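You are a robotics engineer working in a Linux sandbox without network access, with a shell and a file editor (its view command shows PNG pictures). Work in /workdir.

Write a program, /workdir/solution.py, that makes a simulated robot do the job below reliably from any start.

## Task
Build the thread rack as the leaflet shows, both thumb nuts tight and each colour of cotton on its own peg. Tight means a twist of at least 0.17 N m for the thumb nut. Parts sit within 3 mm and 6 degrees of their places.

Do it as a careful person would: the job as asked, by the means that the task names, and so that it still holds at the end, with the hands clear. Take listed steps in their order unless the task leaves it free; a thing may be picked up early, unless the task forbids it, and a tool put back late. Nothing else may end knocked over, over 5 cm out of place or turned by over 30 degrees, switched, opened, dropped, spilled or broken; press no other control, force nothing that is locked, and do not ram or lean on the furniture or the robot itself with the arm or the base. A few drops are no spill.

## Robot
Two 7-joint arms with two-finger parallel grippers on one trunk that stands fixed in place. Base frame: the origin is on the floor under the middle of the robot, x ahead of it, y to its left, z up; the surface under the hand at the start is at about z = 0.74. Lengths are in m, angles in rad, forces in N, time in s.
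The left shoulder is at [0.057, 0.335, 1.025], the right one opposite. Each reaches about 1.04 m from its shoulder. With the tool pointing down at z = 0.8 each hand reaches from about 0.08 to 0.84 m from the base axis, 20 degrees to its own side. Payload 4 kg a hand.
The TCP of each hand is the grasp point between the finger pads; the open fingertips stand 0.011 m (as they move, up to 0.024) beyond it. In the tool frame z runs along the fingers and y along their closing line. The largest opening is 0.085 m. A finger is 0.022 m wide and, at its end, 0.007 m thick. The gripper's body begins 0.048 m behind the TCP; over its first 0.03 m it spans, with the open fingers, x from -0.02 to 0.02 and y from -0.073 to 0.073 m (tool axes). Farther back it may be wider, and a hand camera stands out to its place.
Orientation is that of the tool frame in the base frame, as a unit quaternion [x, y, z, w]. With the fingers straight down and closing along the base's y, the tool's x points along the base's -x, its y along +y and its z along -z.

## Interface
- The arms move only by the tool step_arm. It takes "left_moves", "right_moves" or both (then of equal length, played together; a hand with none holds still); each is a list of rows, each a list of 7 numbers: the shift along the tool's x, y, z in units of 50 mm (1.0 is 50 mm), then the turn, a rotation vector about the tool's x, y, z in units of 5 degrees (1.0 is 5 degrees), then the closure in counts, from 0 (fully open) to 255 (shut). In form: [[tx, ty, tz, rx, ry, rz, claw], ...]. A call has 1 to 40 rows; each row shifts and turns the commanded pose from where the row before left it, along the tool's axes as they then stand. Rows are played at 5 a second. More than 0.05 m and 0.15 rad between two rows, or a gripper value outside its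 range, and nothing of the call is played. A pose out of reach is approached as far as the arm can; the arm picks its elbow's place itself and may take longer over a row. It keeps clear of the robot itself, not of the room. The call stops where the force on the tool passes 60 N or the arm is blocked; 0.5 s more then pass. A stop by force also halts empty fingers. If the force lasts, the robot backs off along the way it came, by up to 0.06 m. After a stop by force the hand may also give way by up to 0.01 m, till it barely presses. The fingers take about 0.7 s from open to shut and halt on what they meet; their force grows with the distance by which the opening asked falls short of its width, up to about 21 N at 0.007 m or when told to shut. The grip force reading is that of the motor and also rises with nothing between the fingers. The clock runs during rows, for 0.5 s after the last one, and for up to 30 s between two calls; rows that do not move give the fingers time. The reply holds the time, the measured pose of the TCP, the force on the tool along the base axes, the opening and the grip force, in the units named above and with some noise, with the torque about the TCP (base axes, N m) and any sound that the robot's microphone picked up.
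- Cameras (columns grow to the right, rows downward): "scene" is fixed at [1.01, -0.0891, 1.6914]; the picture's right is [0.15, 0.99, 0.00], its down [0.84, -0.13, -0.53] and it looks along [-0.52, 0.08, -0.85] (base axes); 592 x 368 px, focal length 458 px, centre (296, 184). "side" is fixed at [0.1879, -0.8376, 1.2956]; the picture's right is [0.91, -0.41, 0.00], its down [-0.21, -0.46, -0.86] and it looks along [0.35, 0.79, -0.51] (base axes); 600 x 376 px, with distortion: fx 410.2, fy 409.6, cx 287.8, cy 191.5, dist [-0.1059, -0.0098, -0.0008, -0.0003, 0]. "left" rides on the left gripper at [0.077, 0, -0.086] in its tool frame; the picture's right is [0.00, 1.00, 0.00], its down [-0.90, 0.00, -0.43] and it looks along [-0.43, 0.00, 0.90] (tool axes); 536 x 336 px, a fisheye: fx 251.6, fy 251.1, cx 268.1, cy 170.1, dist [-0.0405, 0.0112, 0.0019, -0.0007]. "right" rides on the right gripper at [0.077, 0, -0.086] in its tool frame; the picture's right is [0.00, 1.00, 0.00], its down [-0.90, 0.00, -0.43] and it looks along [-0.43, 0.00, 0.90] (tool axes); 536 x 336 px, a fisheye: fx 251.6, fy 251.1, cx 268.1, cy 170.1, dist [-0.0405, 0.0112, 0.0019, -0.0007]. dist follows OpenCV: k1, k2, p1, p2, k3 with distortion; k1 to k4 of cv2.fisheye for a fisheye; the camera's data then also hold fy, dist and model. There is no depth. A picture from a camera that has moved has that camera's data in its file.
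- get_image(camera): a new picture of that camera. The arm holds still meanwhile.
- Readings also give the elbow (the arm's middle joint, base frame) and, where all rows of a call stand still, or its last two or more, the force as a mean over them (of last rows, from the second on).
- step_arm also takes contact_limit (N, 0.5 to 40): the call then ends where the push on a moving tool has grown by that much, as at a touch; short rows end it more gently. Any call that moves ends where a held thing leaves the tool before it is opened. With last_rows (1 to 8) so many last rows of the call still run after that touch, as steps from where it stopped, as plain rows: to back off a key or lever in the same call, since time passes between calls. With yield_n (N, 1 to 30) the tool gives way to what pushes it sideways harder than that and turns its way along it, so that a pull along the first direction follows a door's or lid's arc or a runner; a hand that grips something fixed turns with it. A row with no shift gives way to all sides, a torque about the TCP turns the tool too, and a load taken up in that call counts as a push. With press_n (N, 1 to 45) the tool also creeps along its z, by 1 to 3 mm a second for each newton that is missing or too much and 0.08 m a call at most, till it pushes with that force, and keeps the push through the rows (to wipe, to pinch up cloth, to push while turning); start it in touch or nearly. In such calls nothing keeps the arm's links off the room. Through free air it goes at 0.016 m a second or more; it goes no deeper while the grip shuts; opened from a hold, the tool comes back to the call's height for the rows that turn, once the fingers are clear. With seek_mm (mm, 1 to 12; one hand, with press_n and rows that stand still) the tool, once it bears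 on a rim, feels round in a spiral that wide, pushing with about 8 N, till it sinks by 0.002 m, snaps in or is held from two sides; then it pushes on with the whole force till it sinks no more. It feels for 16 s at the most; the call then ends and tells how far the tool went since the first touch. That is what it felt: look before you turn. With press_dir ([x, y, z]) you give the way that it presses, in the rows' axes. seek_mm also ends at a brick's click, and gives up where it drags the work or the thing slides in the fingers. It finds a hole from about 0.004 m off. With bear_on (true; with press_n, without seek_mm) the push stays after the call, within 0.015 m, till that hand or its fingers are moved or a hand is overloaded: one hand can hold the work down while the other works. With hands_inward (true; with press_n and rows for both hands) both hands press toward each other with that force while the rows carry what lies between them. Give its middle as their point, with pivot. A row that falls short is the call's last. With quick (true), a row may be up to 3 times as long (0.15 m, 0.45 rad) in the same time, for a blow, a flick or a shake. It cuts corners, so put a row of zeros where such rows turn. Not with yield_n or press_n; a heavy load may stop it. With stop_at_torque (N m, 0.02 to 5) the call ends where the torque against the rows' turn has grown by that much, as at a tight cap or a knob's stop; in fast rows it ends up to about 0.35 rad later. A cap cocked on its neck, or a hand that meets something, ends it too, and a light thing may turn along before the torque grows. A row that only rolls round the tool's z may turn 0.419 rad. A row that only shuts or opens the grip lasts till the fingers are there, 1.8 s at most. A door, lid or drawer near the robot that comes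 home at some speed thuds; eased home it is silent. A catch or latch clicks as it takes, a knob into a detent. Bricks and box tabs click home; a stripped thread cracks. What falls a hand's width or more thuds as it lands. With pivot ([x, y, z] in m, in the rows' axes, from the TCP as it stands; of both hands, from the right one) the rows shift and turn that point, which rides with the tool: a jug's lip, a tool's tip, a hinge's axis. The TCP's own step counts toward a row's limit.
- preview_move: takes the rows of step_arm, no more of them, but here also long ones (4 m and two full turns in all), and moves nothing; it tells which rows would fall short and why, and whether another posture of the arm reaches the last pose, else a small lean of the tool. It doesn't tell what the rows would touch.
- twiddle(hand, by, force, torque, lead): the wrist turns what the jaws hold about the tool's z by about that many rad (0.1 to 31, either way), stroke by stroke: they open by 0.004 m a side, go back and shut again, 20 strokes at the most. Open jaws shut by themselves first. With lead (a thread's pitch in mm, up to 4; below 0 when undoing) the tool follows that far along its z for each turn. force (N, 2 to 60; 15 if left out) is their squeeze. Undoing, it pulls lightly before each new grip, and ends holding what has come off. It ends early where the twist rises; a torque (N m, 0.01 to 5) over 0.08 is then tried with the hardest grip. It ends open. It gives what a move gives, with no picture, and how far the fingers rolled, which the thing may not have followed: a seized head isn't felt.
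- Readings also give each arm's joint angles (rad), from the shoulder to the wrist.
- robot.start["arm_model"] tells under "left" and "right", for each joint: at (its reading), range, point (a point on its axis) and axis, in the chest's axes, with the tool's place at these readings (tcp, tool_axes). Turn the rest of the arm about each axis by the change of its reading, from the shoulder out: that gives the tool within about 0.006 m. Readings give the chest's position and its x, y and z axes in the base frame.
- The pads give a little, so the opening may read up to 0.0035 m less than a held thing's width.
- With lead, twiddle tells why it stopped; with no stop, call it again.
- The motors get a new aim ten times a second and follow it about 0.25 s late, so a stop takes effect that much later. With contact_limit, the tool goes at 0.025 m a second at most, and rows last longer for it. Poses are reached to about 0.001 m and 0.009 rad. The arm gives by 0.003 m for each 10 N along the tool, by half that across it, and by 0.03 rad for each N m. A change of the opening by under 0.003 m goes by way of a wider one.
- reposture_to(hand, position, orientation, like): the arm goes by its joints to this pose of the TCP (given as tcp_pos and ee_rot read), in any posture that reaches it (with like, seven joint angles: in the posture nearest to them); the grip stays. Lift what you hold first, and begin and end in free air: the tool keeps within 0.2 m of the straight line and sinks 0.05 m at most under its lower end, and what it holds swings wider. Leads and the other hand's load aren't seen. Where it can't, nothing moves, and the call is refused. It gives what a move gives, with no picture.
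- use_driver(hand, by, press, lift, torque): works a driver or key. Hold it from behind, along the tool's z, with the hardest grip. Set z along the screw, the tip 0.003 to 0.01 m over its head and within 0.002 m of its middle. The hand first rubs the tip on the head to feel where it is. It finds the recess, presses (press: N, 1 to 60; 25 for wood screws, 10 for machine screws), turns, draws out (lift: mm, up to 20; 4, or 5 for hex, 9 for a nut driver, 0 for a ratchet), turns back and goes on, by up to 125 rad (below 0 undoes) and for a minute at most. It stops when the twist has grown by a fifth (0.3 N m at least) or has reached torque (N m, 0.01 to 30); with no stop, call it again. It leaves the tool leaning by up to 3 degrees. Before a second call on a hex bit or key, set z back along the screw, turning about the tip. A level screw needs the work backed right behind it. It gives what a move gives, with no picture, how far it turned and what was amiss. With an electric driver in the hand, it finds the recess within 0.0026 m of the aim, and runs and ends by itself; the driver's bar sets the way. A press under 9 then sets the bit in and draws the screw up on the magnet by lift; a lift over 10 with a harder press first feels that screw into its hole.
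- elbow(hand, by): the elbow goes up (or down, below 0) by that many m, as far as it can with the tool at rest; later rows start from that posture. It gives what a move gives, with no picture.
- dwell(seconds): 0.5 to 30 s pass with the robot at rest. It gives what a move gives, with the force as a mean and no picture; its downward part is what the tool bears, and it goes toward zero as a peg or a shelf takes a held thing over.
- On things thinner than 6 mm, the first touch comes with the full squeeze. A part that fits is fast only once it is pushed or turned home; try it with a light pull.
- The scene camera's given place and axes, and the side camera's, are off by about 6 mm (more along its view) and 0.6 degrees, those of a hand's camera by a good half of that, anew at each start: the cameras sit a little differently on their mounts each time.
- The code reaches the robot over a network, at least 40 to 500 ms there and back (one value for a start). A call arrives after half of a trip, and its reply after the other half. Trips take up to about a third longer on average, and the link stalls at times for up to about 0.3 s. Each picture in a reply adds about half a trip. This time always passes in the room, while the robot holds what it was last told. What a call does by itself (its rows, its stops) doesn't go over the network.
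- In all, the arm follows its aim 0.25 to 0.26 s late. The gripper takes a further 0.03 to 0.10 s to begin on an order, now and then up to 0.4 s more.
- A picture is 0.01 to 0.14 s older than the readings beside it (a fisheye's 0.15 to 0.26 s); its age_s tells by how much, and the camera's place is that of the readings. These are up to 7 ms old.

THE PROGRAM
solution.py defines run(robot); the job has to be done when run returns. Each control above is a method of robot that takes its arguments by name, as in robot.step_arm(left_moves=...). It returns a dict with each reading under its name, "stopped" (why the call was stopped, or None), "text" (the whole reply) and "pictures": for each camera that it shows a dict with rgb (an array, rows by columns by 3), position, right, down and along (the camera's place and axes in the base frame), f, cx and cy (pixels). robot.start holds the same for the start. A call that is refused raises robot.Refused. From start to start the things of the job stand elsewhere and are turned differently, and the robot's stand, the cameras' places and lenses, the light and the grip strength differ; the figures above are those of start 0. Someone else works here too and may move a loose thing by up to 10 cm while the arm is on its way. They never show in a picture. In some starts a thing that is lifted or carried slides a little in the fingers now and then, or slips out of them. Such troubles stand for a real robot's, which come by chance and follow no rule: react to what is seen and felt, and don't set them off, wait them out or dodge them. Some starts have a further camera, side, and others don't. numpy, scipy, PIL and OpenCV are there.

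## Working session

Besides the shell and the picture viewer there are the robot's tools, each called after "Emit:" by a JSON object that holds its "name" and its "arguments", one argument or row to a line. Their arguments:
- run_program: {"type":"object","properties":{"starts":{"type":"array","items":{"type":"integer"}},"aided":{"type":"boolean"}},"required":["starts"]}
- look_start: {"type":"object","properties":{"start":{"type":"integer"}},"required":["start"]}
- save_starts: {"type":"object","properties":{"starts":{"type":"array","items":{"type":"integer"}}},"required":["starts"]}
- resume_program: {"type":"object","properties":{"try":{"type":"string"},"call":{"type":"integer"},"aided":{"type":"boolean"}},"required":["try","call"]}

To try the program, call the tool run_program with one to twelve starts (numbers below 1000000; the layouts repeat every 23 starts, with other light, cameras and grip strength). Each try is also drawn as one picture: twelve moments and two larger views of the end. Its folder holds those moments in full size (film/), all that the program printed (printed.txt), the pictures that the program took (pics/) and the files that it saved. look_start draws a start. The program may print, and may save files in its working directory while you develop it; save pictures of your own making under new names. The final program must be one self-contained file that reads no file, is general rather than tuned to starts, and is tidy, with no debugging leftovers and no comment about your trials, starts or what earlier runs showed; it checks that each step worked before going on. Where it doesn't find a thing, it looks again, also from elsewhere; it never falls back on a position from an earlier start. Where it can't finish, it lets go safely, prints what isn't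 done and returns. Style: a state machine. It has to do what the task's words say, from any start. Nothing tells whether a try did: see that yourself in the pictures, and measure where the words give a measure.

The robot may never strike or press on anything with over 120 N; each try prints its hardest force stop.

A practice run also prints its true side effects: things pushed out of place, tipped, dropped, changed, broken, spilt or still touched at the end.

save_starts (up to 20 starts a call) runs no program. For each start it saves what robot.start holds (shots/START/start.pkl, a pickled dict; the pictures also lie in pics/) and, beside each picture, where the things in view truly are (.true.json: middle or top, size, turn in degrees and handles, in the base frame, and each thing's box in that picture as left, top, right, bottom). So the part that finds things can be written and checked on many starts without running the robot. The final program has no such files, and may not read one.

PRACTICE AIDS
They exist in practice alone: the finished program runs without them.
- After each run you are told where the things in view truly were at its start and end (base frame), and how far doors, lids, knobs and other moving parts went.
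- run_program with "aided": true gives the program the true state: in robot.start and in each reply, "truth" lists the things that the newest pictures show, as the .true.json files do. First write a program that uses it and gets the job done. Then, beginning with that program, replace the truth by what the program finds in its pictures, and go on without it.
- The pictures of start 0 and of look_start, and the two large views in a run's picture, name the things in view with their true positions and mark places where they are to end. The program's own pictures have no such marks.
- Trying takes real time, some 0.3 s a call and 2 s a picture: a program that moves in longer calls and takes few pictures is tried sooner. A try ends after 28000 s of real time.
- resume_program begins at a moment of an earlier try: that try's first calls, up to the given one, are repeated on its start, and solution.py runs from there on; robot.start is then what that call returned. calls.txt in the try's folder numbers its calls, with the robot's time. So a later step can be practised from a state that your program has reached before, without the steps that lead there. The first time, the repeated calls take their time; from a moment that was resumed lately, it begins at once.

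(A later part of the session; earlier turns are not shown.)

```bash
cd /workdir && wc -l src/*
```

```text
   121 src/00_head.py
     7 src/01_dbg.py
   139 src/10_solids.py
   165 src/20_parts.py
   202 src/30_vision.py
    99 src/32_search.py
    69 src/33_colours.py
   153 src/34_finding.py
   207 src/40_arm.py
   266 src/50_motion.py
   246 src/60_grasps.py
    74 src/65_steps.py
   380 src/70_handling.py
   324 src/80_job.py
  2452 total
```

```bash
cd /workdir && cat src/00_head* src/01_dbg* src/10_solids* src/20_parts* | head -520
```

```text
"""Builds the thread rack of the leaflet with two arms.

The hand cameras are calibrated on the holes of the kit, every part is found by fitting its
model to the edges in the pictures, and every grasp is chosen for reach and clearance.
A state machine (class Job) takes the leaflet's steps in order and checks each one.
"""
import functools
import itertools
import re
from dataclasses import dataclass, field

import cv2
import numpy as np
from scipy import ndimage
from scipy.linalg import block_diag
from scipy.optimize import least_squares, linear_sum_assignment
from scipy.spatial import Delaunay
from scipy.spatial.transform import Rotation

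cv2.setNumThreads(1)

MM = 0.001
X, Y, Z = np.eye(3)


class Trouble(Exception):
    """A step did not work out; the state machine decides how to go on."""


class Blocked(Trouble):
    """A hand cannot get where it should; nothing has been touched."""


class Missing(Trouble):
    """No part that could serve is known."""


# ---------------------------------------------------------------- geometry

def unit(v):
    v = np.asarray(v, float)
    return v / np.maximum(np.linalg.norm(v, axis=-1, keepdims=True), 1e-12)


def frame(origin=(0, 0, 0), axes=None):
    pose = np.eye(4)
    pose[:3, 3] = origin
    if axes is not None:
        pose[:3, :3] = axes
    return pose


def turn(vector):
    return frame(axes=cv2.Rodrigues(np.asarray(vector, float))[0])


def frame_zx(origin, z, x):
    """The pose with this z axis whose x axis is nearest to x."""
    z = unit(z)
    y = unit(np.cross(z, x))
    return frame(origin, np.column_stack([np.cross(y, z), y, z]))


def level_frame(origin, yaw):
    return frame(origin) @ turn(yaw * Z)


def inverse(pose):
    return frame(-pose[:3, :3].T @ pose[:3, 3], pose[:3, :3].T)


def apply(pose, points):
    return np.asarray(points) @ pose[:3, :3].T + pose[:3, 3]


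def shifted(pose, by):
    return frame(pose[:3, 3] + by, pose[:3, :3])


def rotation_vector(pose):
    return Rotation.from_matrix(pose[:3, :3]).as_rotvec()


def gap(a, b):
    """Distance and angle between two poses."""
    cosine = (np.trace(a[:3, :3].T @ b[:3, :3]) - 1) / 2
    return np.linalg.norm(a[:3, 3] - b[:3, 3]), np.arccos(np.clip(cosine, -1, 1))


def between(a, b, share):
    pose = a @ turn(share * rotation_vector(inverse(a) @ b))
    pose[:3, 3] = a[:3, 3] + share * (b[:3, 3] - a[:3, 3])
    return pose


def heading(angle):
    return np.array([np.cos(angle), np.sin(angle), 0.0])


def yaw_of(pose):
    return np.arctan2(pose[1, 0], pose[0, 0])


def tilt_of(pose):
    return np.arccos(np.clip(pose[2, 2], -1, 1))


def wrapped(angle):
    return (angle + np.pi) % (2 * np.pi) - np.pi


def across(direction):
    """Some unit vector at right angles to the direction."""
    return unit(np.cross(direction, X if abs(direction[0]) < 0.8 else Y))


def orientations(tilts, bearings, rolls):
    """Orientations whose z leans from straight down by the tilts."""
    return np.array([turn(tilt * heading(2 * np.pi * bearing / bearings)) @ turn(np.pi * Y)
                     @ turn(2 * np.pi * roll / rolls * Z)
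                     for tilt in tilts for bearing in range(bearings if tilt else 1) for roll in range(rolls)])
np.set_printoptions(precision=1, suppress=True, linewidth=250)  # DBG
CLOCK = [0, 0, 0]  # DBG
def note(*words):  # DBG
    print("%6.1f c%d p%d" % tuple(CLOCK), *[("%.2f" % w if isinstance(w, (float, np.floating)) else w) for w in words], file=open("notes.txt", "a"))  # DBG
def deviation(a, b, axes=np.eye(4), shape=None):  # DBG
    middle = np.zeros(3) if shape is None else shape.middle  # DBG
    return np.r_[(apply(b, middle) - apply(a, middle)) @ axes[:3, :3] / MM, np.degrees(rotation_vector(b @ inverse(a))) @ axes[:3, :3]]  # DBG

# ---------------------------------------------------------------- solids

@dataclass
class Solid:
    """A box, or a cylinder along its own z; a domed one shows no rim at its top."""
    pose: np.ndarray
    half: np.ndarray
    round: bool = False
    domed: bool = False

    def moved(self, pose):
        return Solid(pose @ self.pose, self.half, self.round)

    def corners(self):
        if self.round:
            ring = [heading(angle) for angle in np.arange(12) * np.pi / 6]
            return apply(self.pose, [(point + end * Z) * self.half for point in ring for end in (-1, 1)])
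        return apply(self.pose, np.array(list(itertools.product((-1, 1), repeat=3))) * self.half)

    def balls(self):
        """Balls (x, y, z, radius) that fill it, and its corners as balls of no size."""
        radius = self.half.min()
        spans = [np.linspace(radius - half, half - radius, 1 + int(np.ceil(1.2 * (half - radius) / radius - 0.05)))
                 for half in self.half]
        centres = apply(self.pose, list(itertools.product(*spans)))
        corners = self.corners()[:0 if self.round and radius < 4 * MM else None]
        return np.vstack([np.c_[centres, np.full(len(centres), radius)], np.c_[corners, np.zeros(len(corners))]])


def box(xs, ys, zs):
    """A box from its ranges in millimetres."""
    ranges = np.sort(np.array([xs, ys, zs], float), axis=1) * MM
    return Solid(frame(ranges.mean(axis=1)), (ranges[:, 1] - ranges[:, 0]) / 2)


def rod(x, y, zs, diameter, domed=False):
    """An upright cylinder, in millimetres."""
    radius = diameter / 2
    solid = box((x - radius, x + radius), (y - radius, y + radius), zs)
    return Solid(solid.pose, solid.half, True, domed)


def strut(start, end, width, thickness):
    """A link between two points (y, z), in millimetres."""
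    start, end = np.r_[0, start] * MM, np.r_[0, end] * MM
    half = np.array([width * MM, thickness * MM, np.linalg.norm(end - start) + thickness * MM]) / 2
    return Solid(frame_zx((start + end) / 2, end - start, X), half)


class Solids:
    """Many solids, for questions of distance and of sight."""

    def __init__(self, solids):
        self.axes = np.array([solid.pose[:3, :3] for solid in solids]).reshape(-1, 3, 3)
        self.centres = np.array([solid.pose[:3, 3] for solid in solids]).reshape(-1, 3)
        self.half = np.array([solid.half for solid in solids]).reshape(-1, 3)
        self.round = np.array([solid.round for solid in solids], bool)
        self.extent = np.einsum("nij,nj->ni", np.abs(self.axes), self.half)

    def distance(self, balls, within=0.04):
        """The gap between each ball (x, y, z, radius) and the nearest solid, up to a limit."""
        result = np.full(len(balls), within)
        low, high = balls[:, :3] - balls[:, 3:] - within, balls[:, :3] + balls[:, 3:] + within
        near = np.all((self.centres + self.extent > low.min(0)) & (self.centres - self.extent < high.max(0)), axis=1)
        order = np.argsort(low[:, 2])
        low, high = low[order].T.copy(), high[order].T.copy()
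        for index in np.flatnonzero(near):
            least, most = self.centres[index] - self.extent[index], self.centres[index] + self.extent[index]
            end = np.searchsorted(low[2], most[2])
            close = order[:end][(low[0, :end] < most[0]) & (high[0, :end] > least[0])
                                & (low[1, :end] < most[1]) & (high[1, :end] > least[1])]
            if not len(close):
                continue
            local = (balls[close, :3] - self.centres[index]) @ self.axes[index]
            beyond = np.abs(local) - self.half[index]
            if self.round[index]:
                beyond = np.c_[np.hypot(local[:, 0], local[:, 1]) - self.half[index, 0], beyond[:, 2]]
            signed = np.linalg.norm(np.maximum(beyond, 0), axis=1) + np.minimum(beyond.max(axis=1), 0)
            result[close] = np.minimum(result[close], signed - balls[close, 3])
        return result

    def hide(self, eye, points, grow=-0.15 * MM):
        """Which points cannot be seen from the eye."""
        rays, towards = unit(points - eye), self.centres - eye
        ranges = np.linalg.norm(points - eye, axis=1)
        along = rays @ towards.T
        size = np.linalg.norm(self.half, axis=1) + 2 * max(grow, 0)
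        ray, solid = np.nonzero((np.sum(towards ** 2, axis=1) - along ** 2 < size ** 2)
                                & (along - size < ranges[:, None]))
        start = np.einsum("ni,nij->nj", -towards, self.axes)[solid]
        step = np.einsum("ni,nij->nj", rays[ray], self.axes[solid]) + 1e-12
        half = self.half[solid] + grow
        first, second = (-half - start) / step, (half - start) / step
        enter, leave = np.minimum(first, second).max(axis=1), np.maximum(first, second).min(axis=1)
        flat = np.sum(step[:, :2] ** 2, axis=1)
        middle = -np.sum(start[:, :2] * step[:, :2], axis=1) / flat
        chord = middle ** 2 - (np.sum(start[:, :2] ** 2, axis=1) - half[:, 0] ** 2) / flat
        chord = np.where(self.round[solid], np.sign(chord) * np.sqrt(np.abs(chord)), np.inf)
        enter, leave = np.maximum(enter, middle - chord), np.minimum(leave, middle + chord)
        hidden = np.zeros(len(points), bool)
        hidden[ray[(enter < leave) & (leave > 0) & (enter < ranges[ray])]] = True
        return hidden


def as_balls(points):
    return np.c_[points, np.zeros(len(points))]


# ---------------------------------------------------------------- the hand

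def fingertip(opening):
    """How far the fingertips stand beyond the tool's point."""
    return np.sqrt(0.05715 ** 2 - (opening / 2 - 0.0049) ** 2) - 0.0324


def finger_solids(opening):
    half, tip = opening / 2 / MM, fingertip(opening) / MM
    knuckle = (58 + 0.1 * half, -64 - 0.55 * half)
    finger = [box((-11, 11), (half, half + 7.5), (tip - 38, tip)),
              box((-14, 14), (half, half + 14), (tip - 50, tip - 36)),
              strut((half + 8, tip - 47), (half + 24, tip - 51), 28, 14),
              strut((half + 24, tip - 51), knuckle, 24, 14),
              strut((half + 8, tip - 47), (13, -78), 39, 14)]
    return finger + [solid.moved(turn(np.pi * Z)) for solid in finger]


PALM = [box((-16, 16), (-40, 40), (-100, -58))]
HOUSING = [rod(0, 0, (-300, -95), 78), box((-56, -30), (-20, 20), (-120, -84)),
           box((65, 100), (-15, 15), (-114, -82)), box((35, 80), (-45, 45), (-170, -128))]


@functools.lru_cache(maxsize=None)
def hand_balls(millimetres):
    """Balls for the hand at this opening, with more to spare the farther they are from the fingertips."""
    balls = np.vstack([solid.balls() for solid in finger_solids(millimetres * MM) + PALM + HOUSING])
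    balls[:, 3] += np.clip(-0.06 * balls[:, 2], 0, 5 * MM)
    return balls


# ---------------------------------------------------------------- the kit

class Shape:
    """A kind of thing: its solids, the edges that it shows and the ways in which it can lie."""

    def __init__(self, name, solids, holes=(), spacing=6, turns=1, two_ended=False):
        self.name, self.solids, self.turns = name, solids, turns
        self.body = Solids(solids)
        self.corners = np.vstack([solid.corners() for solid in solids])
        self.middle = (self.corners.min(axis=0) + self.corners.max(axis=0)) / 2
        self.size = np.linalg.norm(self.corners - self.middle, axis=1).max()
        self.symmetries = [turn(2 * np.pi * index / turns * Z) for index in range(turns)]
        if two_ended:
            flip = frame(self.middle) @ turn(np.pi * X) @ frame(-self.middle)
            self.symmetries += [flip @ symmetry for symmetry in self.symmetries]
        self.symmetries = np.array(self.symmetries)
        edges, flanks = [], []
        for solid in solids:
            if solid.round:
                centre, (radius, _, half) = solid.pose[:3, 3], solid.half
                edges += [self.rim(centre + end * half * Z, radius) for end in ((-1,) if solid.domed else (-1, 1))]
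                flanks += [[*(centre + height * Z), radius, side] for height in self.spread(half, min(spacing, 4) * MM)
                           for side in (-1, 1) if height < half - solid.domed * radius]
            else:
                edges += self.box_edges(solid, spacing * MM)
        edges = np.vstack(edges)
        holes = [self.rim(np.array(hole[:3]) * MM, hole[3] / 2 * MM) for hole in holes]
        self.edges = np.vstack([edges[self.is_crease(edges)], *holes])
        self.flanks = np.array(flanks).reshape(-1, 5)

    def balls(self):
        return np.vstack([solid.balls() for solid in self.solids])

    def core(self):
        """Points spread through the inside."""
        low, high = self.corners.min(axis=0), self.corners.max(axis=0)
        points = np.array(list(itertools.product(*[middle + self.spread(half, max(half / 6, 4 * MM))
                                                   for middle, half in zip(self.middle, (high - low) / 2)])))
        return np.vstack([points[self.body.distance(as_balls(points)) < 0], self.body.centres])

    @staticmethod
    def spread(half, spacing):
        count = max(1, int(round(2 * half / spacing)))
        return (np.arange(count) + 0.5) / count * 2 * half - half

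    @staticmethod
    def rim(centre, radius):
        """Rows of point, direction and outward normal round a level circle."""
        count = 12 if radius < 5 * MM else 24
        outward = np.array([heading(angle) for angle in (np.arange(count) + 0.5) * 2 * np.pi / count])
        return np.c_[centre + radius * outward, np.cross(Z, outward), outward]

    def box_edges(self, solid, spacing):
        edges = []
        for along, first, second in ((X, Y, Z), (Y, Z, X), (Z, X, Y)):
            if along @ solid.half < 1.5 * MM:
                continue
            for one, other in itertools.product((-1, 1), repeat=2):
                corner = solid.pose[:3, 3] + (one * first + other * second) * solid.half
                edges.append([[*(corner + at * along), *along, *first]
                              for at in self.spread(along @ solid.half, spacing)])
        return edges

    def is_crease(self, edges):
        """True edges have one or three of the four quarters round them filled."""
        points, normal = edges[:, :3], edges[:, 6:]
        other = np.cross(edges[:, 3:6], normal)
        filled = sum(self.body.distance(as_balls(points + 0.1 * MM * (a * normal + b * other))) < 0
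                     for a, b in itertools.product((-1, 1), repeat=2))
        return filled % 2 == 1

    def outline(self, eye):
        """Points and directions of the edges and outlines that show from the eye, in own axes."""
        axis, radius, side = self.flanks[:, :3], self.flanks[:, 3:4], self.flanks[:, 4:]
        towards = (eye - axis) * [1, 1, 0]
        share = radius / np.maximum(np.linalg.norm(towards, axis=1, keepdims=True), 1e-9)
        sideways = side * np.sqrt(np.maximum(1 - share ** 2, 0)) * np.cross(Z, unit(towards))
        flanks = (axis + radius * (share * unit(towards) + sideways))[share[:, 0] < 0.5]
        points = np.vstack([self.edges[:, :3], flanks])
        directions = np.vstack([self.edges[:, 3:6], np.tile(Z, (len(flanks), 1))])
        shown = ~self.body.hide(eye, points)
        return points[shown], directions[shown]

    def resting(self, pose, level):
        """The pose moved up or down until the lowest point is at this level."""
        return shifted(pose, (level - apply(pose, self.corners)[:, 2].min()) * Z)


@dataclass(eq=False)
class Thing:
    shape: Shape
    pose: np.ndarray
    score: float = 0.0
    seen: int = 0
    colour: str = ""
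    placed: bool = False

    @property
    def centre(self):
        return apply(self.pose, self.shape.middle)

    @property
    def solids(self):
        return [solid.moved(self.pose) for solid in self.shape.solids]

    def __str__(self):
        return f"{self.colour} {self.shape.name}".strip()


TABLE, BOARD_HEIGHT = 0.74, 16 * MM
STEPS = ((-66, 30), (-14, 58), (38, 86))
KIT_SLOTS = (67.5, 124.5)
PEGS = (-66, -22, 22, 66)
SLOT_X, SLOT_FLOOR, SLOT_TOP = 100, 12, 22
STUD_Y, POST_TOP, STUD_TOP = 78, 160, 181
RAIL_TOP, PEG_TOP, DOWEL, BAR_TOP = 12, 38, 19, 10
NUT_HEAD = (6.5, 17.3)

BASE = Shape("base", [
    box((-120, 120), (-100, 100), (0, SLOT_FLOOR)), box((-94.5, 94.5), (-100, 100), (SLOT_FLOOR, SLOT_TOP)),
    *[box((s * 105.5, s * 120), (-100, 100), (SLOT_FLOOR, SLOT_TOP)) for s in (-1, 1)],
    *[box((s * 94.5, s * 105.5), (t * 90.5, t * 100), (SLOT_FLOOR, SLOT_TOP)) for s in (-1, 1) for t in (-1, 1)],
    box((-85, 85), (-60, 90), (SLOT_TOP, 26)), box((-35, 35), (-98, -84), (SLOT_TOP, 22.6))], spacing=9)
BOARD = Shape("board", [box((-150, 150), (-120, 120), (0, 16))], spacing=10, turns=2)
SLOTTED = Shape("slotted board", [
    box((-150, 150), (-120, 120), (0, 6)), *[box((-150, 150), (t * 90.5, t * 120), (6, 16)) for t in (-1, 1)],
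    *[box(span, (-90.5, 90.5), (6, 16)) for span in ((-150, 61.5), (73.5, 118.5), (130.5, 150))]], spacing=10)
PINS = Shape("board's pins", [rod(x, y, (16, 26), 5.6) for x in (6, 64, 122) for y in (-87, -29, 29, 87)])
SIDE = Shape("side", [
    *[box((-5, 5), span, (0, top)) for span, (_, top) in zip(((-90, -40), (-40, 12), (12, 66)), STEPS)],
    box((-5, 5), (66, 90), (0, POST_TOP)),
    *[rod(0, y, (top, top + DOWEL), 5.6, True) for y, top in STEPS], rod(0, STUD_Y, (POST_TOP, STUD_TOP), 5.7)])
RAIL = Shape("rail", [box((-110, 110), (-17, 17), (0, RAIL_TOP)),
                      *[rod(x, 0, (RAIL_TOP, PEG_TOP), 5.6, True) for x in PEGS]],
             holes=[(x, 0, z, 7) for x in (-SLOT_X, SLOT_X) for z in (0, RAIL_TOP)], spacing=7, turns=2)
BAR = Shape("tie bar", [box((-114, 114), (-11, 11), (0, BAR_TOP))],
            holes=[(x, 0, z, 7) for x in (-SLOT_X, SLOT_X) for z in (0, BAR_TOP)], turns=2, two_ended=True)
REEL = Shape("reel", [rod(0, 0, (0, 5), 26), rod(0, 0, (5, 35), 25.2), rod(0, 0, (35, 40), 26)],
             holes=[(0, 0, z, 7.2) for z in (0, 40)], turns=24, two_ended=True)
NUT = Shape("thumb nut", [rod(0, 0, (0, NUT_HEAD[0]), 15.6), rod(0, 0, NUT_HEAD, 26)], holes=[(0, 0, 0, 5.8)], turns=24)
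LEAFLET = Shape("leaflet", [box((-210, 210), (0, 297), (-1, 0))], spacing=12)


def lying(shape, ways, heights):
    """Poses from turns about x and y (degrees) and heights of the lowest point (millimetres)."""
    return [shape.resting(turn(np.radians(pitch) * Y) @ turn(np.radians(roll) * X), TABLE + height * MM)
            for roll, pitch in ways for height in heights]


UPRIGHT, ON_EDGE, UPSIDE_DOWN = [(0, 0)], [(90, 0)], [(180, 0)]
LEVELS = (0, 16, 26)
RESTS = {
    BASE: lying(BASE, UPRIGHT, [0]),
    BOARD: lying(BOARD, UPRIGHT, [0]),
    LEAFLET: lying(LEAFLET, [(60, 0)], [4]),
    SIDE: lying(SIDE, UPRIGHT, (6, 12, *LEVELS)) + lying(SIDE, [(0, 90), (0, -90)], (*LEVELS, 8)),
    RAIL: lying(RAIL, UPRIGHT, (16, 0)) + lying(RAIL, [(0, 6), (27, 0), (14, 0), (12, 5), (-12, 5), (42, 0)], [0])
    + lying(RAIL, UPRIGHT, [26]) + lying(RAIL, [(90, 0), (135, 0)], LEVELS),
    BAR: lying(BAR, UPRIGHT, (16, 0, 26)) + lying(BAR, [(0, 7), (30, 0), (0, 3), (90, 0)], (0, 16)),
    REEL: lying(REEL, UPRIGHT + ON_EDGE, LEVELS) + lying(REEL, [(55, 0), (72, 0), (30, 0)], (0, 16)),
    NUT: lying(NUT, UPRIGHT + UPSIDE_DOWN, LEVELS) + lying(NUT, [(135, 0), (45, 0), (90, 0)], (0, 16)),
}
```

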